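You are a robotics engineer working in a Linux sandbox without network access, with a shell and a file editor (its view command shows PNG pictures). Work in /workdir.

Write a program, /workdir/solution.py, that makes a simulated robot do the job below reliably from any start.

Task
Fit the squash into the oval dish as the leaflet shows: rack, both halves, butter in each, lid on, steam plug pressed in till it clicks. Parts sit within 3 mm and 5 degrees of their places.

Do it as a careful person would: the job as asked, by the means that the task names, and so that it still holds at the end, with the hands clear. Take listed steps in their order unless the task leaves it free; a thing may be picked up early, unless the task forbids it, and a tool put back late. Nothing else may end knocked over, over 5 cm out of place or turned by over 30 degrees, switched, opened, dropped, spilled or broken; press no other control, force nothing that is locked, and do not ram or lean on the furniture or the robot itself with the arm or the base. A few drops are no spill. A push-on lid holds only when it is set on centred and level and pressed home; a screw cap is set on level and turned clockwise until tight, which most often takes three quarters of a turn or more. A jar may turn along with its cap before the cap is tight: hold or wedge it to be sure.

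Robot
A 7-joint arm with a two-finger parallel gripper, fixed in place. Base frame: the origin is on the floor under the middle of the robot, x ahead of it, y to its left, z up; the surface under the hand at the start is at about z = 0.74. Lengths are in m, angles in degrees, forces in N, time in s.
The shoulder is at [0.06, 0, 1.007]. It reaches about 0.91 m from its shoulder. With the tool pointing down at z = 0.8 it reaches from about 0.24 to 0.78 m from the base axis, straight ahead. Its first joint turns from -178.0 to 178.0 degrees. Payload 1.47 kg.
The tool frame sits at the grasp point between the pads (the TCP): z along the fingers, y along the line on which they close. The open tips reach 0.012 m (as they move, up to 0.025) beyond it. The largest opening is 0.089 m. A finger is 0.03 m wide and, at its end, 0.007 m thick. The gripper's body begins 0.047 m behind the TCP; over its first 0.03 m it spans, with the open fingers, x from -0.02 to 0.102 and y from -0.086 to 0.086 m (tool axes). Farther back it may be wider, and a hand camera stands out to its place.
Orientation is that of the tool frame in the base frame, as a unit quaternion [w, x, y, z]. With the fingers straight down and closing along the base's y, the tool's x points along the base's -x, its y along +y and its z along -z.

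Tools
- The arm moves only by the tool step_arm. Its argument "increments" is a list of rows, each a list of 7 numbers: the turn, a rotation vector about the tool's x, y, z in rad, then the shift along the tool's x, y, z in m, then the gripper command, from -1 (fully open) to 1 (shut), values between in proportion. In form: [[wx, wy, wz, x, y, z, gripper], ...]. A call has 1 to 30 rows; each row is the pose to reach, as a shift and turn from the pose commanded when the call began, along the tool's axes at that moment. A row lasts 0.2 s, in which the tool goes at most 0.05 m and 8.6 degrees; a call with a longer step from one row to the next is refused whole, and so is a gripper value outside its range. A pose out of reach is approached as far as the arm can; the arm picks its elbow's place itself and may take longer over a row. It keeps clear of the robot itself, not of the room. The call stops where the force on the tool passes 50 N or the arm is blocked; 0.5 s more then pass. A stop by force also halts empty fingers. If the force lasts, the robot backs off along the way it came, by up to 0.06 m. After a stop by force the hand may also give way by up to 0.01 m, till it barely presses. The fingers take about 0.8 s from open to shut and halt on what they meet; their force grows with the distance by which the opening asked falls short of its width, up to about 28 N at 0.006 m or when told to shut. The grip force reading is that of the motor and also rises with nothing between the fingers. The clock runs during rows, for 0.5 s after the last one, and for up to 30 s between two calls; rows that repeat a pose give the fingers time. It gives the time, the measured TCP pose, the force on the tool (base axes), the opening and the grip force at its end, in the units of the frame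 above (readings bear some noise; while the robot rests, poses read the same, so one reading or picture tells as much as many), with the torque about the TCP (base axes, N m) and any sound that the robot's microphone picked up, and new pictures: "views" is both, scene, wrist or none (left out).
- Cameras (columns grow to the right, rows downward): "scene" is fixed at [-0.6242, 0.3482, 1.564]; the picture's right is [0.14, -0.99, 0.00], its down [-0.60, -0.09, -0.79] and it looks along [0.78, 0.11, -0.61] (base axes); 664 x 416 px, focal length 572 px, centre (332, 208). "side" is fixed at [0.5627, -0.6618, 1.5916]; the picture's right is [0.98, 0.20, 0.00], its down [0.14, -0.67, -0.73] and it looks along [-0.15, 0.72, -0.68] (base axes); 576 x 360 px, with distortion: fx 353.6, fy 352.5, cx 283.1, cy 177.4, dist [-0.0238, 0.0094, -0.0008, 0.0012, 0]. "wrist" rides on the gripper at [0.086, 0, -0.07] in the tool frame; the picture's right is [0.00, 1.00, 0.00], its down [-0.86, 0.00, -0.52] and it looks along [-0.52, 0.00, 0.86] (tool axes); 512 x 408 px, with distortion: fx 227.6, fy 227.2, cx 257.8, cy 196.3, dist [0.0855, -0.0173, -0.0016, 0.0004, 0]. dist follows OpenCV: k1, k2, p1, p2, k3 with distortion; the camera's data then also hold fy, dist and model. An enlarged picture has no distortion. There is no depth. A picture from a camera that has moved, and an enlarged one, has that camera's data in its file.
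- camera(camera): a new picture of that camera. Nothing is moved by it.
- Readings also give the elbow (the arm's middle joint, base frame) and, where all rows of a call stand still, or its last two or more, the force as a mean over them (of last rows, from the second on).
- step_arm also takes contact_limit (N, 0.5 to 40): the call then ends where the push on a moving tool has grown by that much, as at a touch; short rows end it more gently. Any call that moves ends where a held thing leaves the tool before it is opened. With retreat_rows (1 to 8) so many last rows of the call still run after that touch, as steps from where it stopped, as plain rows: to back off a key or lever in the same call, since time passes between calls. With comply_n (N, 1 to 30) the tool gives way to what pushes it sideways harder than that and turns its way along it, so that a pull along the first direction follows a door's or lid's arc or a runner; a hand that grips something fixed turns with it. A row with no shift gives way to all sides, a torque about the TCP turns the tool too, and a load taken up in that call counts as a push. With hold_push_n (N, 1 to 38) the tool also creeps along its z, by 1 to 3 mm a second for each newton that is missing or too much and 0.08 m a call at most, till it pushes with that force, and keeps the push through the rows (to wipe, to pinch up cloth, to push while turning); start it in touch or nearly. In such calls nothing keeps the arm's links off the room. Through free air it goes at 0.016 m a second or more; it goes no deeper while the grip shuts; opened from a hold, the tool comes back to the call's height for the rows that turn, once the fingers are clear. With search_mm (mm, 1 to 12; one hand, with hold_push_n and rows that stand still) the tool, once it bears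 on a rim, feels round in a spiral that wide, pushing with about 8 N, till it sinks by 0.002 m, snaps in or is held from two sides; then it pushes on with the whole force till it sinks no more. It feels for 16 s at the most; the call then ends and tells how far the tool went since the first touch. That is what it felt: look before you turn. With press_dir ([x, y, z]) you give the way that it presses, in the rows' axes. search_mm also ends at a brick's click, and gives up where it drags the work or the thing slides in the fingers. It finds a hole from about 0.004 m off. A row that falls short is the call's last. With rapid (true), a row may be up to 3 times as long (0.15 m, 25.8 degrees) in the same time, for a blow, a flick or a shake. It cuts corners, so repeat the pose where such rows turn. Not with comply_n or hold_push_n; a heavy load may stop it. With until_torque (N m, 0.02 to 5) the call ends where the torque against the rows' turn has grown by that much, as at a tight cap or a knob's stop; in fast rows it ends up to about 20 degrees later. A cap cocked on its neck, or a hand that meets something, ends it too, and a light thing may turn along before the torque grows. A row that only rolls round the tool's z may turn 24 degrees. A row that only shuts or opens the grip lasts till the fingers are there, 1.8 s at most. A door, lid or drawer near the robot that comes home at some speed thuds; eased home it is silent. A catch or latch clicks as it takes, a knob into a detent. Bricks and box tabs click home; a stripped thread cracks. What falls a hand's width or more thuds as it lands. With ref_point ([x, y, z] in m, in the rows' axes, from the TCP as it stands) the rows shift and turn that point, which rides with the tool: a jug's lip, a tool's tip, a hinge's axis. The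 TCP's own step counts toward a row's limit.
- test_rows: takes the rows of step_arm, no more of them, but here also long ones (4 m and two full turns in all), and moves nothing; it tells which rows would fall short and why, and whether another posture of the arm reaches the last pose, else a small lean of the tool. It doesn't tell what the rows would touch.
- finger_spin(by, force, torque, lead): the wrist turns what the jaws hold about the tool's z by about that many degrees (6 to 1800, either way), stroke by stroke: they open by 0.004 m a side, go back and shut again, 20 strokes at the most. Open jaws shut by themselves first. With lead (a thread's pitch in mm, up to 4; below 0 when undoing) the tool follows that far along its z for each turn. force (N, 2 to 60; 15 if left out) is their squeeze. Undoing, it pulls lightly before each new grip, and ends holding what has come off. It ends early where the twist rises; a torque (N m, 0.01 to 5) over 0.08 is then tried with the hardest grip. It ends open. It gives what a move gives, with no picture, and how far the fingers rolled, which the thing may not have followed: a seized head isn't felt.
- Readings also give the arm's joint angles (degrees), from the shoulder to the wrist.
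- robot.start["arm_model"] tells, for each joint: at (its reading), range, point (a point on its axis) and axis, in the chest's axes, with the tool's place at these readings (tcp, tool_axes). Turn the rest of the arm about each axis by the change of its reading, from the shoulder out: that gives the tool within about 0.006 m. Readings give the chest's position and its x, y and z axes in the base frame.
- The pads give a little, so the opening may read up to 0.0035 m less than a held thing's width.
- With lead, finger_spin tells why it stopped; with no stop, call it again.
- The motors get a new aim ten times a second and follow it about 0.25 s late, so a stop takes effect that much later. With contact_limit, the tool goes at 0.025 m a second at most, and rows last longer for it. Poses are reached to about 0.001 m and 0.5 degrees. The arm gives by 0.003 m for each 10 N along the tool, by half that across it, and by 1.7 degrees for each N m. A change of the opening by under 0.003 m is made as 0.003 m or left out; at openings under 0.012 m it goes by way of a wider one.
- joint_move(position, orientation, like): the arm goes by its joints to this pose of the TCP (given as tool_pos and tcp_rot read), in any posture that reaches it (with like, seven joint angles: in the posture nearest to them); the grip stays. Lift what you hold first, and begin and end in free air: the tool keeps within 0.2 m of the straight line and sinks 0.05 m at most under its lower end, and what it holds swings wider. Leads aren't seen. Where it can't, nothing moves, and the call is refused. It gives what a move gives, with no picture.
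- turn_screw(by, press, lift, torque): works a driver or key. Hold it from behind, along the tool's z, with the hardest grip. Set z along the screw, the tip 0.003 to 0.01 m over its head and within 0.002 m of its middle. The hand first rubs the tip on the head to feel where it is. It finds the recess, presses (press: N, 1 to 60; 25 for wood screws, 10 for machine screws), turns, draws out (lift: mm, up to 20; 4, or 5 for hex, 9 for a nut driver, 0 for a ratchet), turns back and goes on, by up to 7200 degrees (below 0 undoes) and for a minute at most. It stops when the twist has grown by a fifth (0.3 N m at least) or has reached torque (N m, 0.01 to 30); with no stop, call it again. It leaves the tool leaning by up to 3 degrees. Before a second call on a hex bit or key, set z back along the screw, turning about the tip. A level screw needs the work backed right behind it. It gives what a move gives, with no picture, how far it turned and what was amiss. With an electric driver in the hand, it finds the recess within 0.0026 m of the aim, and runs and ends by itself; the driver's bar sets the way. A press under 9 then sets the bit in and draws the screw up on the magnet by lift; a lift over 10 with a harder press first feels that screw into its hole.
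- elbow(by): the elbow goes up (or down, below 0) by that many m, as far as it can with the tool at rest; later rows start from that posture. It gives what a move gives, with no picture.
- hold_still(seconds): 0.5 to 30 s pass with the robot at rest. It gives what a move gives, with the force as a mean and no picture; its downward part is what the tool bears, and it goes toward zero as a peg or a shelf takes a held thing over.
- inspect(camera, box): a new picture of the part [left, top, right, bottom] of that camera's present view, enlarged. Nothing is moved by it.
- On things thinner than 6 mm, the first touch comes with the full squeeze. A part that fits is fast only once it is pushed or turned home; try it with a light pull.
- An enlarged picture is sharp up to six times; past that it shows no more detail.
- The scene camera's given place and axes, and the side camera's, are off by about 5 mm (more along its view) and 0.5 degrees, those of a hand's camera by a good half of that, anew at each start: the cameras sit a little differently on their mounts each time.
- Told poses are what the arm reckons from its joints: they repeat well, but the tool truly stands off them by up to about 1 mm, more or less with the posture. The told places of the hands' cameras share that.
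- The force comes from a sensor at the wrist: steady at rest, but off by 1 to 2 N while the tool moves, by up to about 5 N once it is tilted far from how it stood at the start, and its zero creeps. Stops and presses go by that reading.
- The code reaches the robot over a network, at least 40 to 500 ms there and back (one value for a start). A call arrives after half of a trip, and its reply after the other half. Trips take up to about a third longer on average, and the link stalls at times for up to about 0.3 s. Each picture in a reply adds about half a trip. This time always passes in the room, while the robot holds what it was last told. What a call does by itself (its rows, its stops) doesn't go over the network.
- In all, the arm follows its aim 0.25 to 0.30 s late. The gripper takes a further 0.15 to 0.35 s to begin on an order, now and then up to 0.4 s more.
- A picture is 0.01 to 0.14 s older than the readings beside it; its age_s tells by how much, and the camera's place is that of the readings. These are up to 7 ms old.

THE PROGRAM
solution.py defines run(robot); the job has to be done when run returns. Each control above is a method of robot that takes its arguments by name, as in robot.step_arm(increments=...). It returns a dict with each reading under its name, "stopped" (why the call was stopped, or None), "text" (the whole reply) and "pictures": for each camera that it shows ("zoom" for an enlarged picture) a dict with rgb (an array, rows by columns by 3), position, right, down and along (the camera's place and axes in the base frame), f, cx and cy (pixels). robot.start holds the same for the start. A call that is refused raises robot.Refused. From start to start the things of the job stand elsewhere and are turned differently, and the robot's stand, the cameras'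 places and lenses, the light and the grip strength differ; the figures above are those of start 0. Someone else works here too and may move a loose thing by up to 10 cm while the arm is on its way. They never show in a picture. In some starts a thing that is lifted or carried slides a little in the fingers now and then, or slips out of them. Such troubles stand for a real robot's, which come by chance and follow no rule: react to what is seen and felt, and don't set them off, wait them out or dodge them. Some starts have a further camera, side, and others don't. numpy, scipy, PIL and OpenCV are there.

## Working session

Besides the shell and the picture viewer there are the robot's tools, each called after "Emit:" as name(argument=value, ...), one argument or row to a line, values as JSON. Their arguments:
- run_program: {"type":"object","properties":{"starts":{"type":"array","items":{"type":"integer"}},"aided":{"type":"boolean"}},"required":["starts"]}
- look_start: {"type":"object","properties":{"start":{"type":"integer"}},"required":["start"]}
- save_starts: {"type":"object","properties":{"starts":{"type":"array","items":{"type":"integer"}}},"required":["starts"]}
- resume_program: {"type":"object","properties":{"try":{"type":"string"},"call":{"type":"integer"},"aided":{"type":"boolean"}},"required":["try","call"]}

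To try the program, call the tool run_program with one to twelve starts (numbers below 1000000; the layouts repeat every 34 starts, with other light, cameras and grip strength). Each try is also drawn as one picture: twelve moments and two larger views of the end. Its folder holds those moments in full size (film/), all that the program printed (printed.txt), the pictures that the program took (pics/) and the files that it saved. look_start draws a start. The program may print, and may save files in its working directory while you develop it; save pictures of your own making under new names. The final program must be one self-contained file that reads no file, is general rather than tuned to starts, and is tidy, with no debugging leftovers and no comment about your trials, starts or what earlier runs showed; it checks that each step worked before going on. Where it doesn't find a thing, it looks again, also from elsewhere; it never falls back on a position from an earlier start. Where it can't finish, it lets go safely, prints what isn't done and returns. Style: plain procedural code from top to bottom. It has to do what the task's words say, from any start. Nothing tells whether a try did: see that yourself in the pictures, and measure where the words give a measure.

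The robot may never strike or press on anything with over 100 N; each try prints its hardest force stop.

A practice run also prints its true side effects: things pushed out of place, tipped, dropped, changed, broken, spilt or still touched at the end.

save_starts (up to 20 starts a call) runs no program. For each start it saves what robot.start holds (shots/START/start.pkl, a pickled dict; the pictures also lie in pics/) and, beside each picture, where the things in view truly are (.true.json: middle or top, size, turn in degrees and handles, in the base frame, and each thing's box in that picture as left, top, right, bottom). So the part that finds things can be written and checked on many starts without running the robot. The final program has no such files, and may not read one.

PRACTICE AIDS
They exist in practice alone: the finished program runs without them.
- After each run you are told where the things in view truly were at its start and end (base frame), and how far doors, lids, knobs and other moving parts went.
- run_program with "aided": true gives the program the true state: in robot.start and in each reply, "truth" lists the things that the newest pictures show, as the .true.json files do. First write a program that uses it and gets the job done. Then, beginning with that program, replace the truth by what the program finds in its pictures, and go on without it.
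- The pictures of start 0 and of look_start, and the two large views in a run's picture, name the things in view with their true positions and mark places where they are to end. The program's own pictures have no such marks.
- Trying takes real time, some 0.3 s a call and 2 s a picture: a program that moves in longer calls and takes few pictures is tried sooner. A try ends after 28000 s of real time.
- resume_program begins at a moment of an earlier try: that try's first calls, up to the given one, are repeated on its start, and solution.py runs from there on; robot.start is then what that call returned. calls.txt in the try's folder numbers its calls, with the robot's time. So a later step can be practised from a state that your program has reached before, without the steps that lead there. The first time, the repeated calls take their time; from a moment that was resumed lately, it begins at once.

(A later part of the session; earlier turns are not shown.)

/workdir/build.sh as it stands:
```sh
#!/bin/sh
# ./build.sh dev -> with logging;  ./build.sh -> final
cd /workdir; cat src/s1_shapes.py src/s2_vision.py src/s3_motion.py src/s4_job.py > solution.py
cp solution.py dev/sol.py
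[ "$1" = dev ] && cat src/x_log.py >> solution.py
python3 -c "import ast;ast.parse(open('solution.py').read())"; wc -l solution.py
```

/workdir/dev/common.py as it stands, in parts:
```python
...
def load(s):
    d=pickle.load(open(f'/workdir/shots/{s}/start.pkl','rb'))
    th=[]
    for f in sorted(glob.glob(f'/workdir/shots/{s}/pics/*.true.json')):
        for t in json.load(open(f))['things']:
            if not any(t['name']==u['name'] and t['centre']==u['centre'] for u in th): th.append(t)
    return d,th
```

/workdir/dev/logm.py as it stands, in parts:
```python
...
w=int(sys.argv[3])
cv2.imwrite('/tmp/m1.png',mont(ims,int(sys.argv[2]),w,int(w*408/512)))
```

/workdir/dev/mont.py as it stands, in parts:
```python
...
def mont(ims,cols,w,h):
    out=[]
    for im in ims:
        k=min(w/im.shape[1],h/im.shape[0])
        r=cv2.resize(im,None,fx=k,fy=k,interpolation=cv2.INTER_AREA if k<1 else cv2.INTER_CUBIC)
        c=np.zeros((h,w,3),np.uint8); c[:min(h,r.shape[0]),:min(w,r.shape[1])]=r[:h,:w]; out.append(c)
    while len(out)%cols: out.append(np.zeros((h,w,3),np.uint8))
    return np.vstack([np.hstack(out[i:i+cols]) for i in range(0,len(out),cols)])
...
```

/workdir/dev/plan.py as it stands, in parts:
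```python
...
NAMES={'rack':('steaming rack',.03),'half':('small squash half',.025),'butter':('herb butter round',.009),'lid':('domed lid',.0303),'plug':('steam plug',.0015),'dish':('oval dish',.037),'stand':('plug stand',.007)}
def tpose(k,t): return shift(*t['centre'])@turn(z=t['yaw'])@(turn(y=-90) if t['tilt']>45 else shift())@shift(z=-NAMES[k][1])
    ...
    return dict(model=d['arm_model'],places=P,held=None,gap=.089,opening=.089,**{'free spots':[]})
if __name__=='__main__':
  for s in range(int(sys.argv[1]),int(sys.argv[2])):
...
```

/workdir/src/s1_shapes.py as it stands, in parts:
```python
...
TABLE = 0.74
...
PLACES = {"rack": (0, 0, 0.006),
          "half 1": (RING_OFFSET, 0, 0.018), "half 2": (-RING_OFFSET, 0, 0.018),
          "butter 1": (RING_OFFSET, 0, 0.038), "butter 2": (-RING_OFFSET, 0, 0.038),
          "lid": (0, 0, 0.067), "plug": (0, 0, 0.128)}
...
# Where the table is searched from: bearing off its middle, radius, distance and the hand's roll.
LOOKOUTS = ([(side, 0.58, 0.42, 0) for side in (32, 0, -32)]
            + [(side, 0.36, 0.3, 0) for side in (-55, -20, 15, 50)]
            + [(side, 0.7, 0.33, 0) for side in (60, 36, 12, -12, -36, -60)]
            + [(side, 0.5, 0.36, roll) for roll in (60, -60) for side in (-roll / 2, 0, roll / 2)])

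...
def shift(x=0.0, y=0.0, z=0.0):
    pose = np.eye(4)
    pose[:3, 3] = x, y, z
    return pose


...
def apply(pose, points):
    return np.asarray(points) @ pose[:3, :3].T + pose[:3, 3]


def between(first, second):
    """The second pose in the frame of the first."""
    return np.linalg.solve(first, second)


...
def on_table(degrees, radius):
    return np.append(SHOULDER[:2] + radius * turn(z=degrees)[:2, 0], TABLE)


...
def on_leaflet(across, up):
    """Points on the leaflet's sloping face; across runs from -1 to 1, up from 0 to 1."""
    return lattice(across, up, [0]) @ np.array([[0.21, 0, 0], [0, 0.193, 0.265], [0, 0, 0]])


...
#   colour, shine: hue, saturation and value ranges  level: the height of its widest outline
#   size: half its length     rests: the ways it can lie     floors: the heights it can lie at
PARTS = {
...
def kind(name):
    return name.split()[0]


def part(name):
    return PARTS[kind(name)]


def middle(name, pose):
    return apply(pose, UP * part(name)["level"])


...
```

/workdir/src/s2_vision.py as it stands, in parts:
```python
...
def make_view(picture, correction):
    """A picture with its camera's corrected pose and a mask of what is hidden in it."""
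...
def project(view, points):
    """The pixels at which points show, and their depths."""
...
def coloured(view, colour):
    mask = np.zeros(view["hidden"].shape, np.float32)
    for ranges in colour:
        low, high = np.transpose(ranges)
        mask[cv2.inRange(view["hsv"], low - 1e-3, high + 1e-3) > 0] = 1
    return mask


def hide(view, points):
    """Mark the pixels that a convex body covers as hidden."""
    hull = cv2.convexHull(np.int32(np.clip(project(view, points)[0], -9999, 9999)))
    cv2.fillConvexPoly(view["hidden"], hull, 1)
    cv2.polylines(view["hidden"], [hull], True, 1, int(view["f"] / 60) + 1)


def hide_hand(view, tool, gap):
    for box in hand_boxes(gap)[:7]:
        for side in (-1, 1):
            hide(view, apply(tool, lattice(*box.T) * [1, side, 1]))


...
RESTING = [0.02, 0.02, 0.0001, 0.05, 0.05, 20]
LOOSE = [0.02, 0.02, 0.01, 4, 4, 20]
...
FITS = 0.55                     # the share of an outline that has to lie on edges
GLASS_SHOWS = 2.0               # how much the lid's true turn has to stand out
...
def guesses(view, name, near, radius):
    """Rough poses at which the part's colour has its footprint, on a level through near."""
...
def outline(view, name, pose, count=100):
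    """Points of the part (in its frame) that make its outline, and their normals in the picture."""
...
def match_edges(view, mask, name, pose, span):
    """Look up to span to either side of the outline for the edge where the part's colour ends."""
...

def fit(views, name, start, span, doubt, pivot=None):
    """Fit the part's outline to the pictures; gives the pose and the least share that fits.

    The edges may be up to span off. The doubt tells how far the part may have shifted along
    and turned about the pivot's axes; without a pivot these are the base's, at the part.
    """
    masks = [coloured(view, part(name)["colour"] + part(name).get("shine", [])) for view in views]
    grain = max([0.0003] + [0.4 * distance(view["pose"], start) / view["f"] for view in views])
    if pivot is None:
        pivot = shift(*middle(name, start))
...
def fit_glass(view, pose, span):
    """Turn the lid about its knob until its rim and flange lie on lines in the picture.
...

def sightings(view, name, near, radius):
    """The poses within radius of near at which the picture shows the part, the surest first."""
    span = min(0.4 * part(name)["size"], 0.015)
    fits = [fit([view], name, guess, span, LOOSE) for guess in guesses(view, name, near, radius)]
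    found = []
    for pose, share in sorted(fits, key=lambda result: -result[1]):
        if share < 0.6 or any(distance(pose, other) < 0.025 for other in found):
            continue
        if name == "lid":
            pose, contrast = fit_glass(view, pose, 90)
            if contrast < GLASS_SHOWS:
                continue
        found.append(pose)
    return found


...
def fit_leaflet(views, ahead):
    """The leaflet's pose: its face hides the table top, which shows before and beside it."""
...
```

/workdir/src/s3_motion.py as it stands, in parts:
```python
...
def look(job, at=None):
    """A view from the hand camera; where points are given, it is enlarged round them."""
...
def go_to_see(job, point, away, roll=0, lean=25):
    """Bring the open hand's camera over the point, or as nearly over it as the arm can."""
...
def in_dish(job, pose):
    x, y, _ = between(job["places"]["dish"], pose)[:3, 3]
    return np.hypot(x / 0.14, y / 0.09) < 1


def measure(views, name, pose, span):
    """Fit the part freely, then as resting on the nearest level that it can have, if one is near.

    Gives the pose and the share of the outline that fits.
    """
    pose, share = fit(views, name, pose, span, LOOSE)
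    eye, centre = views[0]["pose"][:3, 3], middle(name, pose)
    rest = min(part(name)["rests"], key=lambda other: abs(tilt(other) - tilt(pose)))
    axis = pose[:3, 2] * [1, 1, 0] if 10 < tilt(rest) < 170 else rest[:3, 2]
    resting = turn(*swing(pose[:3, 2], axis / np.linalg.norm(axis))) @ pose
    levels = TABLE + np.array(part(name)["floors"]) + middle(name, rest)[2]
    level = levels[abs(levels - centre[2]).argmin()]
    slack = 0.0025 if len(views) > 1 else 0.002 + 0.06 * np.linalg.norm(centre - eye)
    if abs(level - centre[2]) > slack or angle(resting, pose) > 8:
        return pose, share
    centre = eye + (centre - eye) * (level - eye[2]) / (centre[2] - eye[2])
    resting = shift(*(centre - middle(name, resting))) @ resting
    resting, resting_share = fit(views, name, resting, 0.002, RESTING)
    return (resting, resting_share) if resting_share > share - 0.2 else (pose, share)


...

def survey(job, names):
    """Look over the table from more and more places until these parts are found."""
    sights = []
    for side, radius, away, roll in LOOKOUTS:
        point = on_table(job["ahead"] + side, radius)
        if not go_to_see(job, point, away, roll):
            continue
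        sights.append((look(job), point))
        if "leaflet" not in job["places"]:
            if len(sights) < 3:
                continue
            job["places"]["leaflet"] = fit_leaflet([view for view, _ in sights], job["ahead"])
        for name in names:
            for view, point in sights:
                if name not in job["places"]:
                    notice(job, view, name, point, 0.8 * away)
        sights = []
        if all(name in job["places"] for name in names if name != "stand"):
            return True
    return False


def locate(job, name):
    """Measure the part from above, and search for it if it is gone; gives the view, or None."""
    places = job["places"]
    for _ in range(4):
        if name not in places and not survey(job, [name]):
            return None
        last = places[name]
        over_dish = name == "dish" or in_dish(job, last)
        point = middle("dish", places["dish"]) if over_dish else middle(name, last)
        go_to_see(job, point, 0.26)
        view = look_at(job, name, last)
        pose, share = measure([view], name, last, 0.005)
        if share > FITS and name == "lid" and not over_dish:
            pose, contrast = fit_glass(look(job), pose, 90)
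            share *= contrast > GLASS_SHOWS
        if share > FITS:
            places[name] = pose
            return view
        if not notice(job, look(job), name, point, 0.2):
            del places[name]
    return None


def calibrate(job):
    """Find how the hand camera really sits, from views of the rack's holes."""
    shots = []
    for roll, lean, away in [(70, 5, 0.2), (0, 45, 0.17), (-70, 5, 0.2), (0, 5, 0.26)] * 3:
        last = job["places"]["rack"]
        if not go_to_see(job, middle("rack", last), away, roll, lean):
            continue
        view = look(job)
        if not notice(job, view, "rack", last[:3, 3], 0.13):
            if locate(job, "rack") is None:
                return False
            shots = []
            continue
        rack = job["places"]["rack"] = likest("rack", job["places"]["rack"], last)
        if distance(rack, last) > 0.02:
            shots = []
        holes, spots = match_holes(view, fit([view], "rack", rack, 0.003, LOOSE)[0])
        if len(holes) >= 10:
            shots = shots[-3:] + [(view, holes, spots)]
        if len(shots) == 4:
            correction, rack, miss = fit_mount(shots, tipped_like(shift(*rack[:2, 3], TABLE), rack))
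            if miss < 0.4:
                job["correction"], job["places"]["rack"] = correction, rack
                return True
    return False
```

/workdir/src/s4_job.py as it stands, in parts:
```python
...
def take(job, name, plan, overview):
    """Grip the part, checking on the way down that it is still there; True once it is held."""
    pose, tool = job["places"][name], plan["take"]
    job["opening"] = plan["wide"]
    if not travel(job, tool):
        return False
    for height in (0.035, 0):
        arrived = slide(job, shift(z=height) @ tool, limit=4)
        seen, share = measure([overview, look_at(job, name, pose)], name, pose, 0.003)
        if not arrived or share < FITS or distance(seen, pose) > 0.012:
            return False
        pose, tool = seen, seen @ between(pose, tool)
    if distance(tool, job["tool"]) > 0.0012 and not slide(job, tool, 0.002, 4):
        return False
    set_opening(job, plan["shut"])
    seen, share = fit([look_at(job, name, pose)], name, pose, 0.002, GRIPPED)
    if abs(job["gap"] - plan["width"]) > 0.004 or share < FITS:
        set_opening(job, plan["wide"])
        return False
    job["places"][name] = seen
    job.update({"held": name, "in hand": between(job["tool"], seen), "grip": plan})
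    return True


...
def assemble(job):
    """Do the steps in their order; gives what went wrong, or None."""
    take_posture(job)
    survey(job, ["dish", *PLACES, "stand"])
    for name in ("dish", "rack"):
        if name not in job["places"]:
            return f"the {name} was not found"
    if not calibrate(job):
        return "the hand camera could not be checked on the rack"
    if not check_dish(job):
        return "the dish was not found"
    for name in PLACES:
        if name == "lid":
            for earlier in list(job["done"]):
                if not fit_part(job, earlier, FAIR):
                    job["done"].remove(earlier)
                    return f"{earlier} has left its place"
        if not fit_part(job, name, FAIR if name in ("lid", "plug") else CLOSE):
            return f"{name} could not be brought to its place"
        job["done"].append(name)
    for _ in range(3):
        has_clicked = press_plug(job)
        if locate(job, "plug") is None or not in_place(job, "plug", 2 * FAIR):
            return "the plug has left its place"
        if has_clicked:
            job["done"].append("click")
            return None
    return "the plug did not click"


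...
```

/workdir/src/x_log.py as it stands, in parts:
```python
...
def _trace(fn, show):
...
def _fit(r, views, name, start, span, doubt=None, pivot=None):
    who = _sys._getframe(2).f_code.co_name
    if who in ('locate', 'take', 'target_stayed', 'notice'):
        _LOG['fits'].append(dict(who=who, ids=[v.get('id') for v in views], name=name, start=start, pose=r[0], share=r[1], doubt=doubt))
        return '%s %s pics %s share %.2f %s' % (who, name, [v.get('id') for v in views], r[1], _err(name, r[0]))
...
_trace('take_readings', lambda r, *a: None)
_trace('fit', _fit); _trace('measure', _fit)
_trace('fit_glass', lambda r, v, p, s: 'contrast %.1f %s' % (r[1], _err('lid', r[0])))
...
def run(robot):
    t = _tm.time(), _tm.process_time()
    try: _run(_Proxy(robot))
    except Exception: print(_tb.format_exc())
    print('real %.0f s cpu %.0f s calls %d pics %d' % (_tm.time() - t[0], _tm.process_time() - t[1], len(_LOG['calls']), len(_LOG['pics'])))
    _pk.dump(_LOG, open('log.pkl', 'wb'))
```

```bash
cd /workdir && head -112 runs/008_start4/printed.txt | cut -c1-190
```

```text
  14.3   fit_leaflet [625.4 572.7 740. ] yaw -49[([0.625, 0.575, 0.873], -49.0)]
  14.3   measure notice dish pics [1] share 0.49 [376.1 378.9 777. ] tilt 0.0 ERR [-2.9 12.9  0. ] ttilt 0 dyaw -9.6
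  14.3   measure notice rack pics [2] share 1.00 [632.1   8.5 776. ] tilt 0.0 ERR [ 6.1 -1.5  6. ] ttilt 0 dyaw 0.0
  14.3   measure notice half 1 pics [2] share 1.00 [545.9 196.2 783. ] tilt 0.0 ERR [-3.1  9.2 18. ] ttilt 0
  14.3   measure notice half 2 pics [3] share 0.94 [442.2 108.7 765. ] tilt 0.0 ERR [-1.8 -1.3  0. ] ttilt 0
  14.3   measure notice butter 1 pics [1] share 1.00 [170.5 449.9 753. ] tilt 0.0 ERR [ 1.5 -0.1 -0. ] ttilt 0
  14.3   measure notice butter 2 pics [1] share 0.97 [148.3 402.8 749. ] tilt 0.0 ERR [ 1.3 -3.2 -4. ] ttilt 0
  14.3   fit_glass contrast 5.2 [ 67.7 652.4 766.9] tilt 0.8 ERR [-2.3  2.4 -3.1] ttilt 0 dyaw 2.5
  14.3   measure notice lid pics [1] share 1.00 [ 68.4 651.4 770.3] tilt 0.0 ERR [-1.6  1.4  0.3] ttilt 0 dyaw 2.5
  14.3   measure notice plug pics [1] share 0.99 [142.5 296.1 751. ] tilt 90.0 ERR [ 0.5 -1.9 -0. ] ttilt 90
  14.3   measure notice stand pics [1] share 0.93 [241.  503.5 747. ] tilt 0.0
  14.3  survey ['dish', 'rack', 'half 1', 'half 2', 'butter 1', 'butter 2', 'lid', 'plug', 'stand'] -> True
  19.3   measure notice rack pics [4] share 0.99 [625.4  12.9 773.5] tilt 0.6 ERR [-0.6  2.9  3.5] ttilt 0 dyaw 0.4
  24.1   measure notice rack pics [5] share 0.87 [625.4  10.1 776. ] tilt 0.0 ERR [-0.6  0.1  6. ] ttilt 0 dyaw 0.1
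  29.2   measure notice rack pics [6] share 1.00 [628.9   7.3 773.4] tilt 0.8 ERR [ 2.9 -2.7  3.4] ttilt 0 dyaw 0.4
  32.7   measure notice rack pics [7] share 0.82 [628.6   9.7 776. ] tilt 0.0 ERR [ 2.6 -0.3  6. ] ttilt 0 dyaw -0.1
  32.7   fit_mount corr [2.7 2.1 4.4] [ 3.4 -3.6 -2.2] miss 0.09 holes [27, 30, 31, 30] [626.5  10.  770. ] tilt 0.0 ERR [ 0.5 -0.   0. ] ttilt 0 dyaw 0.4
  32.7  calibrate  -> True
  37.4  measure locate dish pics [8] share 0.28 [374.5 379.  777. ] tilt 0.0 ERR [-4.5 13.   0. ] ttilt 0 dyaw -11.9
  37.4  measure notice dish pics [9] share 1.00 [379.2 365.8 777. ] tilt 0.0 ERR [ 0.2 -0.2 -0. ] ttilt 0 dyaw 0.8
  38.8  measure locate dish pics [10] share 1.00 [379.1 366.2 777. ] tilt 0.0 ERR [ 0.1  0.2 -0. ] ttilt 0 dyaw 0.8
  43.0   measure locate rack pics [11] share 1.00 [626.8  10.  770.1] tilt 0.0 ERR [0.8 0.  0.1] ttilt 0 dyaw 0.4
  43.0   in_place rack False off [ 247.7 -356.1   -5.9]
  43.0   plan_move rack take [626.8  10.  794.8] lean 0 roll -31 put [379.1 366.2 800.7] lean 0 roll 66 w 8
  47.9     measure take rack pics [11, 12] share 1.00 [626.7  10.1 770.2] tilt 0.0 ERR [0.7 0.1 0.2] ttilt 0 dyaw 0.4
  50.3     measure take rack pics [11, 13] share 0.99 [626.5  10.  770.1] tilt 0.0 ERR [0.5 0.  0.1] ttilt 0 dyaw 0.5
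  52.1     fit take rack pics [14] share 0.99 [626.5  10.1 770.2] tilt 0.1 ERR [-0.5  0.1  0.2] ttilt 0 dyaw -0.1
  52.1    take rack True gap 0.0079 grip 27.9 call 30 [28.9, 35.4, -31.7, 104.0, 24.4, 47.3, 14.5]
  54.5    check_hold True pic 15 gap 0.0079 [626.8   9.7 861. ] tilt 0.1 ERR [-0.2 -0.3  0. ] ttilt 0 dyaw -0.1 inhand [-0.7  0.1 54.1]
  61.1    check_hold True pic 16 gap 0.0079 [380.5 365.3 859.7] tilt 0.2 ERR [0.5 0.3 0.7] ttilt 0 dyaw 0.6 inhand [-0.7  0.1 54.1]
  61.1     fit target_stayed dish pics [17] share 0.82 [377.9 366.1 777. ] tilt 0.0 ERR [-1.1  0.1 -0. ] ttilt 0 dyaw 0.9
  61.1    target_stayed  -> True
  65.2     check_hold True pic 18 gap 0.0079 [378.1 366.  788.4] tilt 0.4 ERR [0.1 0.  0.4] ttilt 0 dyaw -0.0 inhand [-0.7  0.1 54.1]
  69.1      call 39 STOP stopped in row 15: the force on the tool changed by as much as was asked; the commanded po heard None F [0.3, 0.4, 0.3] [0.3786, 0.3667, 0.8004]
  69.1    set_down True off [-0.2  0.2  0.3] F [0.3 0.4 0.3] [56.3, 17.7, -7.4, 124.7, 3.9, 37.6, -68.7]
  72.6   move_part rack -> True
  78.6   measure locate dish pics [19] share 1.00 [378.9 366.  777. ] tilt 0.0 ERR [-0.1 -0.  -0. ] ttilt 0 dyaw 0.8
  78.6   measure locate rack pics [20] share 0.93 [379.  366.5 776. ] tilt 0.0 ERR [-0.  -0.5  0. ] ttilt 0 dyaw 0.1
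  78.6   in_place rack True off [0.1 0.6 0.1]
  78.6  fit_part rack -> True
  81.6   measure locate half 1 pics [21] share 0.96 [549.  187.5 765. ] tilt 0.0 ERR [-0.   0.5  0. ] ttilt 0
  81.6   in_place half 1 False off [ 113.9 -204.5  -17.9]
  81.6   plan_move half 1 take [549.  230.4 798.7] lean 10 roll -25 put [398.  413.4 816.6] lean 10 roll 9 w 18
  86.7     measure take half 1 pics [21, 22] share 0.79 [548.9 187.2 765.1] tilt 0.0 ERR [-0.1  0.2  0.1] ttilt 0
  89.1     measure take half 1 pics [21, 23] share 0.87 [549.2 187.3 765.1] tilt 0.0 ERR [0.2 0.3 0.1] ttilt 0
  91.1     fit take half 1 pics [24] share 0.85 [549.3 187.  765.1] tilt 0.2 ERR [ 0.3 -0.   0.1] ttilt 0
  91.1    take half 1 True gap 0.0192 grip 27.9 call 54 [37.4, 29.5, -10.3, 106.0, -4.9, 49.9, 31.6]
  93.5    check_hold True pic 25 gap 0.0192 [548.5 186.4 855.1] tilt 0.2 ERR [ 0.5 -0.6  0.1] ttilt 0 inhand [ 0.1 32.4 65.8]
  97.2    check_hold True pic 26 gap 0.0192 [434.9 392.1 853.5] tilt 0.4 ERR [ 0.9  0.1 -0.5] ttilt 0 inhand [ 0.1 32.4 65.8]
  97.2     fit target_stayed dish pics [27] share 1.00 [378.9 366.6 776.9] tilt 0.0 ERR [-0.1  0.6 -0.1] ttilt 0 dyaw 1.3
  97.2    target_stayed  -> True
 100.7     check_hold True pic 28 gap 0.0192 [435.1 392.3 795.2] tilt 0.1 ERR [0.1 1.3 0.2] ttilt 0 inhand [ 0.1 32.4 65.8]
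 104.5      call 62 STOP stopped in row 15: the force on the tool changed by as much as was asked; the commanded po heard None F [0.2, 0.0, -1.7] [0.398, 0.4135, 0.8177]
 104.5    set_down True off [0.4 0.1 0.5] F [ 0.2  0.  -1.7] [51.8, 22.8, 2.1, 113.6, -15.5, 43.7, 5.4]
 107.5   move_part half 1 -> True
 112.0   measure locate dish pics [29] share 1.00 [379.2 365.8 776.9] tilt 0.0 ERR [ 0.2 -0.2 -0.1] ttilt 0 dyaw 0.8
 113.2   measure locate half 1 pics [30] share 0.91 [434.7 392.3 783. ] tilt 0.0 ERR [0.7 1.3 0. ] ttilt 0
 113.2   in_place half 1 True off [-0.8  0.5  0.1]
 113.2  fit_part half 1 -> True
 116.2   measure locate half 2 pics [31] share 0.95 [444.2 110.3 765. ] tilt 0.0 ERR [0.2 0.3 0. ] ttilt 0
 116.2   in_place half 2 False off [ 121.2 -229.5  -17.9]
 116.2   plan_move half 2 take [444.2  67.4 798.7] lean 10 roll -10 put [360.1 318.3 816.6] lean 10 roll 13 w 18
 120.9     measure take half 2 pics [31, 32] share 0.82 [444.1 110.1 766.5] tilt 0.8 ERR [0.1 0.1 1.5] ttilt 0
 123.3     measure take half 2 pics [31, 33] share 0.78 [444.  110.3 765. ] tilt 0.0 ERR [0.  0.3 0. ] ttilt 0
 126.4     fit take half 2 pics [34] share 0.75 [443.5 109.6 765. ] tilt 0.1 ERR [-0.5 -0.4  0. ] ttilt 0
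 126.4    take half 2 True gap 0.0185 grip 27.0 call 79 [31.8, 3.2, -24.7, 145.8, 22.0, 31.7, -11.9]
 128.7    check_hold True pic 35 gap 0.0185 [443.5 109.5 854.2] tilt 0.4 ERR [-0.5 -0.5  0.2] ttilt 1 inhand [ -0.8 -31.   65.6]
 132.1    check_hold True pic 36 gap 0.0185 [324.3 340.8 856.4] tilt 0.4 ERR [ 0.3 -0.2  0.4] ttilt 1 inhand [ -0.8 -31.   65.6]
 132.1     fit target_stayed dish pics [37] share 0.77 [379.1 366.3 776.9] tilt 0.0 ERR [ 0.1  0.3 -0.1] ttilt 0 dyaw 0.9
 132.1    target_stayed  -> True
 135.9     check_hold True pic 38 gap 0.0185 [323.  339.1 795.2] tilt 0.3 ERR [ 0.  -0.9  0.2] ttilt 1 inhand [ -0.8 -31.   65.6]
 139.4      call 87 STOP stopped in row 14: the force on the tool changed by as much as was asked; the commanded po heard None F [0.3, 0.3, -1.5] [0.3588, 0.3191, 0.8186]
 139.4    set_down True off [-0.7 -0.2  1.4] F [ 0.3  0.3 -1.5] [51.7, 9.4, -8.4, 132.2, 16.3, 42.2, -29.4]
 142.4   move_part half 2 -> True
 146.8   measure locate dish pics [39] share 1.00 [378.9 366.  777. ] tilt 0.0 ERR [-0.1 -0.  -0. ] ttilt 0 dyaw 0.8
 146.8   measure locate half 2 pics [40] share 0.94 [323.2 339.6 783. ] tilt 0.0 ERR [ 0.2 -0.4  0. ] ttilt 0
 146.8   in_place half 2 True off [ 0.6 -0.3  0. ]
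 146.8  fit_part half 2 -> True
 149.8   measure locate butter 1 pics [41] share 1.00 [169.6 450.7 753. ] tilt 0.0 ERR [0.6 0.7 0. ] ttilt 0
 149.8   in_place butter 1 False off [-265.2   58.5  -34. ]
 149.8   plan_move butter 1 take [169.6 450.7 779.2] lean 0 roll -1 put [434.8 392.3 813.2] lean 0 roll -31 w 27
 154.5     measure take butter 1 pics [41, 42] share 1.00 [169.8 450.8 753. ] tilt 0.0 ERR [ 0.8  0.8 -0. ] ttilt 0
 156.9     measure take butter 1 pics [41, 43] share 0.96 [169.7 450.8 752.9] tilt 0.0 ERR [ 0.7  0.8 -0.1] ttilt 0
 158.7     fit take butter 1 pics [44] share 0.91 [170.1 450.8 752.9] tilt 0.0 ERR [ 0.1  0.8 -0.1] ttilt 0
 158.7    take butter 1 True gap 0.0264 grip 4.3 call 102 [67.5, 17.4, 8.7, 129.7, -5.4, 33.1, 5.2]
 161.1    check_hold True pic 45 gap 0.0264 [169.9 450.7 838.9] tilt 0.0 ERR [ 0.9  0.7 -0.1] ttilt 0 inhand [-0.5 -0.1 35.7]
 164.2    check_hold True pic 46 gap 0.0264 [433.9 391.7 837.8] tilt 1.5 ERR [-0.1 -0.3 -1.2] ttilt 0 inhand [-2.4  0.  36.7]
 164.2     fit target_stayed dish pics [47] share 1.00 [379.2 365.9 776.9] tilt 0.0 ERR [ 0.2 -0.1 -0.1] ttilt 0 dyaw 0.4
 164.2    target_stayed  -> True
 167.0     check_hold True pic 48 gap 0.0264 [433.6 392.2 798.7] tilt 0.3 ERR [-0.4 -0.8 -1.3] ttilt 1 inhand [-2.4  0.  36.7]
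 170.5    set_down True off [ 0.3  0.1 -0.2] F [0.2 0.2 0.3] [52.8, 24.5, -6.7, 111.8, 2.4, 42.3, 30.0]
 173.6   move_part butter 1 -> True
 178.4   measure locate dish pics [49] share 1.00 [379.2 366.2 777. ] tilt 0.0 ERR [ 0.2  0.2 -0. ] ttilt 0 dyaw 0.8
 178.4   measure locate butter 1 pics [50] share 0.79 [436.4 393.6 787. ] tilt 0.0 ERR [ 0.4  0.6 -0. ] ttilt 0
 178.4   in_place butter 1 True off [1.3 1.1 0. ]
 178.4  fit_part butter 1 -> True
 181.4   measure locate butter 2 pics [51] share 1.00 [147.2 405.8 753. ] tilt 0.0 ERR [ 0.2 -0.2  0. ] ttilt 0
 181.4   in_place butter 2 False off [-176.    65.8  -34. ]
 181.4   plan_move butter 2 take [147.2 405.8 779.2] lean 0 roll 27 put [323.2 340.  813.2] lean 0 roll -37 w 27
 186.9     measure take butter 2 pics [51, 52] share 1.00 [147.4 406.  752.9] tilt 0.0 ERR [ 0.4 -0.  -0.1] ttilt 0
 189.5     measure take butter 2 pics [51, 53] share 0.84 [147.3 405.9 752.9] tilt 0.0 ERR [ 0.3 -0.1 -0.1] ttilt 0
 191.3     fit take butter 2 pics [54] share 0.83 [148.  406.3 752.9] tilt 0.0 ERR [ 1.   0.3 -0.1] ttilt 0
 191.3    take butter 2 True gap 0.0269 grip 3.9 call 125 [76.7, 10.4, 1.1, 140.3, -0.4, 29.4, -26.9]
 193.7    check_hold True pic 55 gap 0.0269 [148.  405.7 838.2] tilt 1.6 ERR [ 1.  -0.3 -1.8] ttilt 0 inhand [-1.4  0.5 35.9]
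 197.9    check_hold True pic 56 gap 0.0269 [323.5 340.8 838.7] tilt 0.2 ERR [-0.5 -0.2 -1.3] ttilt 1 inhand [-1.4  0.5 35.9]
 197.9     fit target_stayed dish pics [57] share 0.87 [379.5 366.8 776.9] tilt 0.0 ERR [ 0.5  0.8 -0.1] ttilt 0 dyaw 0.6
 197.9    target_stayed  -> True
 200.7     check_hold True pic 58 gap 0.0269 [323.2 340.1 798.6] tilt 0.2 ERR [-0.8 -0.9 -1.4] ttilt 1 inhand [-1.4  0.5 35.9]
 204.2    set_down True off [-0.1 -0.3 -0.7] F [0.  0.5 0.3] [58.7, 6.8, -6.2, 137.7, -0.1, 34.3, 38.2]
 207.3   move_part butter 2 -> True
 212.2   measure locate dish pics [59] share 1.00 [378.8 365.9 777. ] tilt 0.0 ERR [-0.2 -0.1 -0. ] ttilt 0 dyaw 0.8
 212.2   measure locate butter 2 pics [60] share 0.81 [324.1 340.5 787. ] tilt 0.0 ERR [ 1.1  0.5 -0. ] ttilt 0
```

```bash
cd /workdir && python3 - <<'EOF'
from dev.ed import *
fn('sightings','''
def sightings(view, name, near, radius):
    """The poses within radius of near at which the picture shows the part, each with its share."""
    span = min(0.4 * part(name)["size"], 0.015)
    found = []
    for guess in guesses(view, name, near, radius):
        pose, share = fit([view], name, guess, span, LOOSE)
        if share > FITS and name == "lid":
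            pose, contrast = fit_glass(view, pose, 90)
            share *= contrast > GLASS_SHOWS
        if share > FITS and TABLE - 0.04 < pose[2, 3] < TABLE + 0.17:
            found.append((pose, share))
    return found
''')
fn('notice','''
def notice(job, sights, name, radius):
    """Note the part's place if it shows in a view, within radius of the point looked at there."""
    found = []
    for view, point in sights:
        view = dict(view, hidden=view["hidden"].copy())
        if "leaflet" in job["places"]:
            hide(view, apply(job["places"]["leaflet"], on_leaflet([-1, 1], [0.04, 1])))
        for floor in {0, PLACES.get(name, (0, 0, 0))[2]}:
            near = np.append(point[:2], TABLE + floor)
            found += [(view, *sighting) for sighting in sightings(view, name, near, radius)]
    taken = [pose for other, pose in job["places"].items()
             if other != name and (kind(other) == kind(name) or name == "stand")]
    for view, pose, _ in sorted(found, key=lambda sighting: -sighting[2]):
        if all(np.linalg.norm((pose - other)[:2, 3]) > 1.4 * part(name)["size"] for other in taken):
            job["places"][name] = measure(job, [view], name, pose, 0.003)[0]
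            return True
    return False
''')
fn('survey','''
def survey(job, names):
    """Look over the table from more and more places until these parts are found."""
    for lookouts in LOOKOUTS:
        sights = []
        for side, radius, away, roll in lookouts:
            point = on_table(job["ahead"] + side, radius)
            if go_to_see(job, point, away, roll):
                sights.append((look(job), point))
        if sights and "leaflet" not in job["places"]:
            job["places"]["leaflet"] = fit_leaflet([view for view, _ in sights], job["ahead"])
        for name in names:
            if name not in job["places"]:
                notice(job, sights, name, 0.33)
        if all(name in job["places"] for name in names if name != "stand"):
            return True
    return False
''')
rep('''LOOKOUTS = ([(side, 0.58, 0.42, 0) for side in (32, 0, -32)]
            + [(side, 0.36, 0.3, 0) for side in (-55, -20, 15, 50)]
            + [(side, 0.7, 0.33, 0) for side in (60, 36, 12, -12, -36, -60)]
            + [(side, 0.5, 0.36, roll) for roll in (60, -60) for side in (-roll / 2, 0, roll / 2)])''','''LOOKOUTS = [[(side, 0.58, 0.42, 0) for side in (32, 0, -32)],
            [(side, 0.36, 0.3, 0) for side in (-55, -20, 15, 50)],
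            [(side, 0.72, 0.33, 0) for side in (60, 36, 12, -12, -36, -60)],
            [(side, 0.5, 0.36, roll) for roll in (60, -60) for side in (-roll / 2, 0, roll / 2)]]''')
rep('notice(job, look(job), name, point, 0.2)','notice(job, [(look(job), point)], name, 0.2)')
rep('notice(job, view, "rack", last[:3, 3], 0.13)','notice(job, [(view, last[:3, 3])], "rack", 0.13)')
rep('def measure(views, name','def measure(job, views, name')
rep('measure([view], name, last','measure(job, [view], name, last')
rep('measure([overview,','measure(job, [overview,')
rep('''    levels = TABLE + np.array(part(name)["floors"]) + middle(name, rest)[2]''','''    floors = [0, 0.004] if kind(name) == "butter" else [0]
    if name in PLACES and in_dish(job, pose):
        floors = [PLACES[name][2]]
    levels = TABLE + np.array(floors) + middle(name, rest)[2]''')
rep('''    x, y, _ = between(job["places"]["dish"], pose)[:3, 3]''','''    x, y, _ = between(job["places"].get("dish", shift()), pose)[:3, 3]''')
import re
s=open('src/s1_shapes.py').read()
s=re.sub(r' floors=\[[^\]]*\],','',s).replace("#   size: half its length     rests: the ways it can lie     floors: the heights it can lie at","#   size: half its length                            rests: the ways it can lie on a surface")
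open('src/s1_shapes.py','w').write(s)
rep('for earlier in list(job["done"]):','for earlier in job["done"][1:]:')
rep("_trace('measure', _fit)","_trace('measure', lambda r, j, *a: _fit(r, *a, up=3))")
rep("pivot=None):\n    who = _sys._getframe(2)","pivot=None, up=2):\n    who = _sys._getframe(up)")
rep("    _pk.dump(_LOG","    print('\\n' * 3000)\n    _pk.dump(_LOG")
EOF
./build.sh dev
```

```text
1283 solution.py
```

Emit:
run_program(
  starts=[4,5],
  aided=true,
)

```text
start 4: the program ran to its end; ended at 188 s after 114 calls; force stops 0; side effects: none; picture: runs/009_start4/film.png
truly, at the start (base frame, m): oval dish middle [0.379, 0.366, 0.777], turned 24.0 degrees; steaming rack middle [0.626, 0.01, 0.77], turned -120.0 degrees; small squash half middle [0.444, 0.11, 0.765], turned -45.0 degrees; herb butter round middle [0.147, 0.406, 0.753], turned -26.0 degrees; small squash half middle [0.549, 0.187, 0.765], turned -145.0 degrees; herb butter round middle [0.169, 0.45, 0.753], turned -26.0 degrees; domed lid middle [0.07, 0.65, 0.77], turned 140.0 degrees; steam plug middle [0.142, 0.298, 0.751], turned 8.0 degrees; squash leaflet middle [0.625, 0.575, 0.873], turned -49.0 degrees
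truly, at the end (base frame, m): oval dish middle [0.379, 0.366, 0.777], turned 24.0 degrees; steaming rack middle [0.38, 0.366, 0.776], turned 24.0 degrees; small squash half middle [0.322, 0.339, 0.783], turned 16.0 degrees; herb butter round middle [0.147, 0.406, 0.753], turned -26.0 degrees; small squash half middle [0.435, 0.392, 0.783], turned -85.0 degrees; herb butter round middle [0.435, 0.393, 0.787], turned -41.0 degrees; domed lid middle [0.07, 0.65, 0.77], turned 140.0 degrees; steam plug middle [0.142, 0.298, 0.751], turned 8.0 degrees; plug stand middle [0.239, 0.504, 0.747], turned -45.0 degrees; butter saucer middle [0.158, 0.428, 0.744], turned 64.0 degrees; squash leaflet middle [0.625, 0.575, 0.873], turned -49.0 degrees

start 5: the program ran to its end; ended at 78 s after 41 calls; force stops 0; side effects: none; picture: runs/009_start5/film.png
truly, at the start (base frame, m): oval dish middle [0.553, 0.34, 0.777], turned 35.0 degrees; steaming rack middle [0.854, 0.077, 0.77], turned -139.0 degrees; small squash half middle [0.608, 0.123, 0.765], turned -140.0 degrees; herb butter round middle [0.313, 0.454, 0.753], turned -48.0 degrees; small squash half middle [0.728, 0.226, 0.765], turned -48.0 degrees; herb butter round middle [0.35, 0.488, 0.753], turned -48.0 degrees; domed lid middle [0.198, 0.657, 0.77], turned -74.0 degrees; steam plug middle [0.478, 0.477, 0.751], turned 167.0 degrees
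truly, at the end (base frame, m): oval dish middle [0.553, 0.34, 0.777], turned 35.0 degrees; steaming rack middle [0.854, 0.077, 0.77], turned -139.0 degrees; small squash half middle [0.608, 0.123, 0.765], turned -140.0 degrees; herb butter round middle [0.313, 0.454, 0.753], turned -48.0 degrees; small squash half middle [0.728, 0.226, 0.765], turned -48.0 degrees; herb butter round middle [0.35, 0.488, 0.753], turned -48.0 degrees; domed lid middle [0.198, 0.657, 0.77], turned -74.0 degrees; steam plug middle [0.478, 0.477, 0.751], turned 167.0 degrees
```

```bash
cd /workdir && grep -v '^$' runs/009_start4/printed.txt | tail -12 | cut -c1-190; grep -v '^$' runs/009_start5/printed.txt | cut -c1-190
```

```text
 178.6   plan_move butter 1 NONE
 178.6   plan_move butter 1 take [548.6 187.6 775.2] lean 0 roll -6 put [435.2 392.1 813.2] lean 0 roll 14 w 27
 178.6   plan_move butter 1 NONE
 178.6   plan_move butter 1 take [626.7  10.3 775.2] lean 0 roll -1 put [435.2 392.1 813.2] lean 0 roll 14 w 27
 178.6   plan_move butter 1 NONE
 178.6   plan_move butter 1 take [626.7  10.3 775.2] lean 0 roll -1 put [435.2 392.1 813.2] lean 0 roll 14 w 27
 178.6   plan_move butter 1 NONE
 178.6   plan_move butter 1 take [626.7  10.3 775.2] lean 0 roll -1 put [435.2 392.1 813.2] lean 0 roll 14 w 27
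 178.6   plan_move butter 1 NONE
 178.6  fit_part butter 1 -> False
Not done: butter 1, butter 2, lid, plug, click (butter 1 could not be brought to its place).
real 221 s cpu 16 s calls 114 pics 50
  15.2   fit_leaflet [568.1 261.2 740. ] yaw -60[([0.783, 0.509, 0.873], -45.0)]
  15.2   measure notice rack pics [3] share 1.00 [852.7  76.7 770. ] tilt 0.0 ERR [-1.3 -0.3 -0. ] ttilt 0 dyaw -0.2
  15.2   measure notice butter 1 pics [3] share 1.00 [309.7 456.7 753. ] tilt 0.0 ERR [-3.3  2.7  0. ] ttilt 0
  15.2   measure notice butter 2 pics [3] share 1.00 [309.7 456.7 753. ] tilt 0.0 ERR [-3.3  2.7  0. ] ttilt 0
  15.2   fit_glass contrast 5.5 [196.  655.2 768.8] tilt 0.6 ERR [-2.  -1.8 -1.2] ttilt 0 dyaw -2.0
  15.2   measure notice lid pics [1] share 1.00 [196.2 654.6 770.3] tilt 0.0 ERR [-1.8 -2.4  0.3] ttilt 0 dyaw -2.0
  15.2   measure notice plug pics [1] share 1.00 [477.6 474.1 751. ] tilt 90.0 ERR [-0.4 -2.9 -0. ] ttilt 90
  15.2   measure notice stand pics [1] share 0.85 [415.2 536.4 747. ] tilt 0.0
  76.2  survey ['dish', 'rack', 'half 1', 'half 2', 'butter 1', 'butter 2', 'lid', 'plug', 'stand'] -> False
Not done: rack, half 1, half 2, butter 1, butter 2, lid, plug, click (the dish was not found).
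real 79 s cpu 6 s calls 41 pics 19
```

```bash
cd /workdir && grep 'butter 1' runs/009_start4/printed.txt | head -16 | cut -c1-170; grep -B6 'move_part butter 1' runs/009_start4/printed.txt | cut -c1-170; cat > dev/lg.py <<'EOF'
import sys,time; sys.path.insert(0,'/workdir')
from dev.plan import *
from dev.mont import mont
np.set_printoptions(suppress=True,precision=1,linewidth=200)
_c={}
def LOG(r):
    if r not in _c: _c[r]=pickle.load(open(glob.glob('/workdir/runs/%s/log.pkl'%r)[0],'rb'))
    return _c[r]
def E(r,i): return LOG(r)['pics'][i-1]
def V(r,i):
    l=E(r,i); v=make_view(dict(l['pic'],rgb=cv2.imdecode(l['pic']['rgb'],1)),l['corr']); hide_hand(v,l['T'],l['gap']); return v
def terr(l,name,T):
    n,h=NAMES[kind(name)]; c=apply(T,[0,0,h]); ts=[t for t in l['truth'] or [] if t['name']==n]
    if not ts: return None,None
    t=min(ts,key=lambda t:np.linalg.norm(t['centre']-c)); return (c-t['centre'])*1e3,t
def draw(v,name,T,label='',span=.002,size=300,also=None):
    e=match_edges(v,coloured(v,part(name)['colour']+part(name).get('shine',[])),name,T,span); px=project(v,apply(T,outline(v,name,T)[0]))[0]
    c=(px.min(0)+px.max(0))/2; k=size/(1.35*np.ptp(px,axis=0).max()); M=np.array([[k,0,size/2-k*c[0]],[0,k,size/2-k*c[1]]])
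    im=cv2.warpAffine(np.uint8(255*v['rgb'][...,::-1].clip(0,1)**.7),M,(size,size),flags=cv2.INTER_CUBIC); h=cv2.warpAffine(v['hidden'],M,(size,size))>.5
    cv2.drawContours(im,cv2.findContours(np.uint8(h),1,1)[0],-1,(255,0,255),1)
    f=lambda p:tuple(np.int32(np.round(M@np.r_[p,1])).tolist())
    for p in px: cv2.circle(im,f(p),1,(255,255,0),-1)
    for p,o in zip(e['pixels'],e['worth']>e['worth'].max(initial=0)*.9): cv2.circle(im,f(p),1,(0,255,0) if o else (0,0,255),-1)
    cv2.putText(im,label,(3,14),0,.45,(0,255,255),1); return im
if __name__=='__main__':
    cols,w=int(sys.argv[1]),int(sys.argv[2]); ims=[]
    for a in sys.argv[3:]:
        if '_' in a: r=a; continue
        im=cv2.imdecode(E(r,int(a))['pic']['rgb'],1)[...,::-1].copy(); cv2.putText(im,r+' '+a,(3,20),0,.7,(0,255,255),2); ims.append(im)
    cv2.imwrite('/tmp/m1.png',mont(ims,cols,w,int(w*408/512)))
EOF
python3 dev/lg.py 3 420 009_start5 1 2 3
```

```text
  14.5   measure notice butter 1 pics [1] share 1.00 [171.  448.6 749. ] tilt 0.0 ERR [ 2.  -1.4 -4. ] ttilt 0
  14.5  survey ['dish', 'rack', 'half 1', 'half 2', 'butter 1', 'butter 2', 'lid', 'plug', 'stand'] -> True
 150.2   measure locate butter 1 pics [39] share 1.00 [169.3 450.6 753. ] tilt 0.0 ERR [0.3 0.6 0. ] ttilt 0
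 150.2   in_place butter 1 False off [-265.9   58.5  -34. ]
 150.2   plan_move butter 1 take [169.3 450.6 779.2] lean 0 roll -1 put [435.2 392.1 813.2] lean 0 roll 14 w 27
 154.9     measure take butter 1 pics [39, 40] share 1.00 [169.5 450.7 752.9] tilt 0.0 ERR [ 0.5  0.7 -0.1] ttilt 0
 157.5     measure take butter 1 pics [39, 41] share 0.94 [169.4 450.7 752.9] tilt 0.0 ERR [ 0.4  0.7 -0.1] ttilt 0
 159.3     fit take butter 1 pics [42] share 0.96 [170.3 450.8 752.9] tilt 0.0 ERR [ 1.3  0.8 -0.1] ttilt 0
 159.3    take butter 1 True gap 0.0264 grip 4.3 call 97 [66.5, 17.6, 9.7, 129.5, -5.3, 33.5, 5.1]
 174.3   move_part butter 1 -> True
 178.6   measure locate butter 1 pics [48] share 0.39 [436.4 394.6 787. ] tilt 0.0 ERR [ 1.4  1.6 -0. ] ttilt 0
 178.6   measure notice butter 1 pics [49] share 1.00 [438.1 394.7 777.1] tilt 9.5 ERR [ 3.1  1.7 -9.9] ttilt 0
 178.6   measure locate butter 1 pics [50] share 1.00 [440.2 395.7 768.8] tilt 10.9 ERR [  5.2   2.7 -18.2] ttilt 0
 178.6   in_place butter 1 False off [  6.7   4.  -18. ]
 178.6   plan_move butter 1 NONE
 178.6   plan_move butter 1 take [443.8 110.7 775.2] lean 0 roll -1 put [435.2 392.1 813.2] lean 0 roll 14 w 27
 161.8    check_hold True pic 43 gap 0.0264 [169.6 449.3 837.9] tilt 1.2 ERR [ 0.6 -0.7 -1.1] ttilt 0 inhand [-0.9  0.2 36.5]
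 165.0    check_hold True pic 44 gap 0.0264 [435.7 390.5 838.5] tilt 0.1 ERR [ 0.7 -0.5 -1.5] ttilt 1 inhand [-0.9  0.2 36.5]
 165.0     fit target_stayed dish pics [45] share 1.00 [379.3 366.2 776.9] tilt 0.0 ERR [ 0.3  0.2 -0.1] ttilt 0 dyaw 0.8
 165.0    target_stayed  -> True
 167.7     check_hold True pic 46 gap 0.0264 [435.  393.  799.4] tilt 0.3 ERR [-0.  -0.  -1.6] ttilt 2 inhand [-0.9  0.2 36.5]
 171.5    set_down True off [-0.3  0.1 -1.4] F [0.1 0.4 0.3] [47.9, 24.6, -1.6, 111.4, 0.9, 43.2, -14.4]
 174.3   move_part butter 1 -> True
```

View /tmp/m1.png

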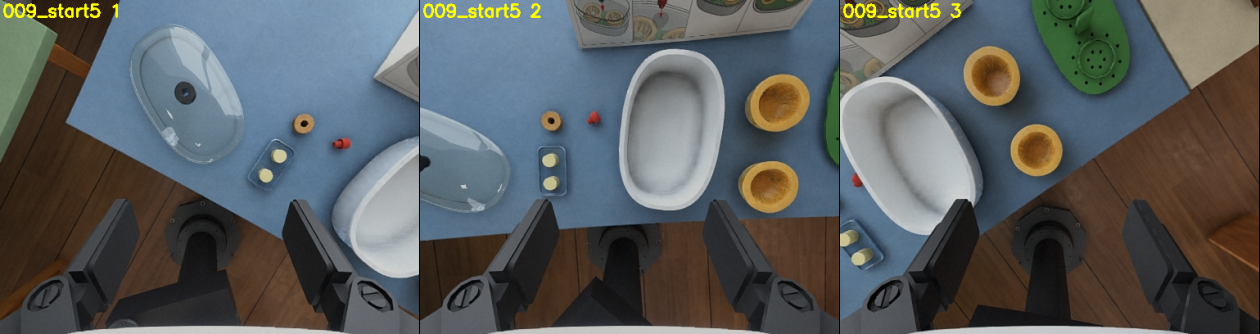

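```bash
cd /workdir && python3 - <<'EOF'
from dev.lg import *
ims=[]
for r,i in(('009_start4',48),('009_start4',46),('009_start4',44),('009_start4',42),('009_start4',41)):
    l=E(r,i); t=min([t for t in l['truth'] if 'round' in t['name']],key=lambda t:np.linalg.norm(t['centre']-l['T'][:3,3])); v=V(r,i)
    T=fit([v],'butter',tpose('butter',t),.0015,RESTING); ims.append(draw(v,'butter',T[0],'%d %.2f'%(i,T[1])))
cv2.imwrite('/tmp/m1.png',mont(ims,5,300,300))
EOF
```

```text
(no output)
```

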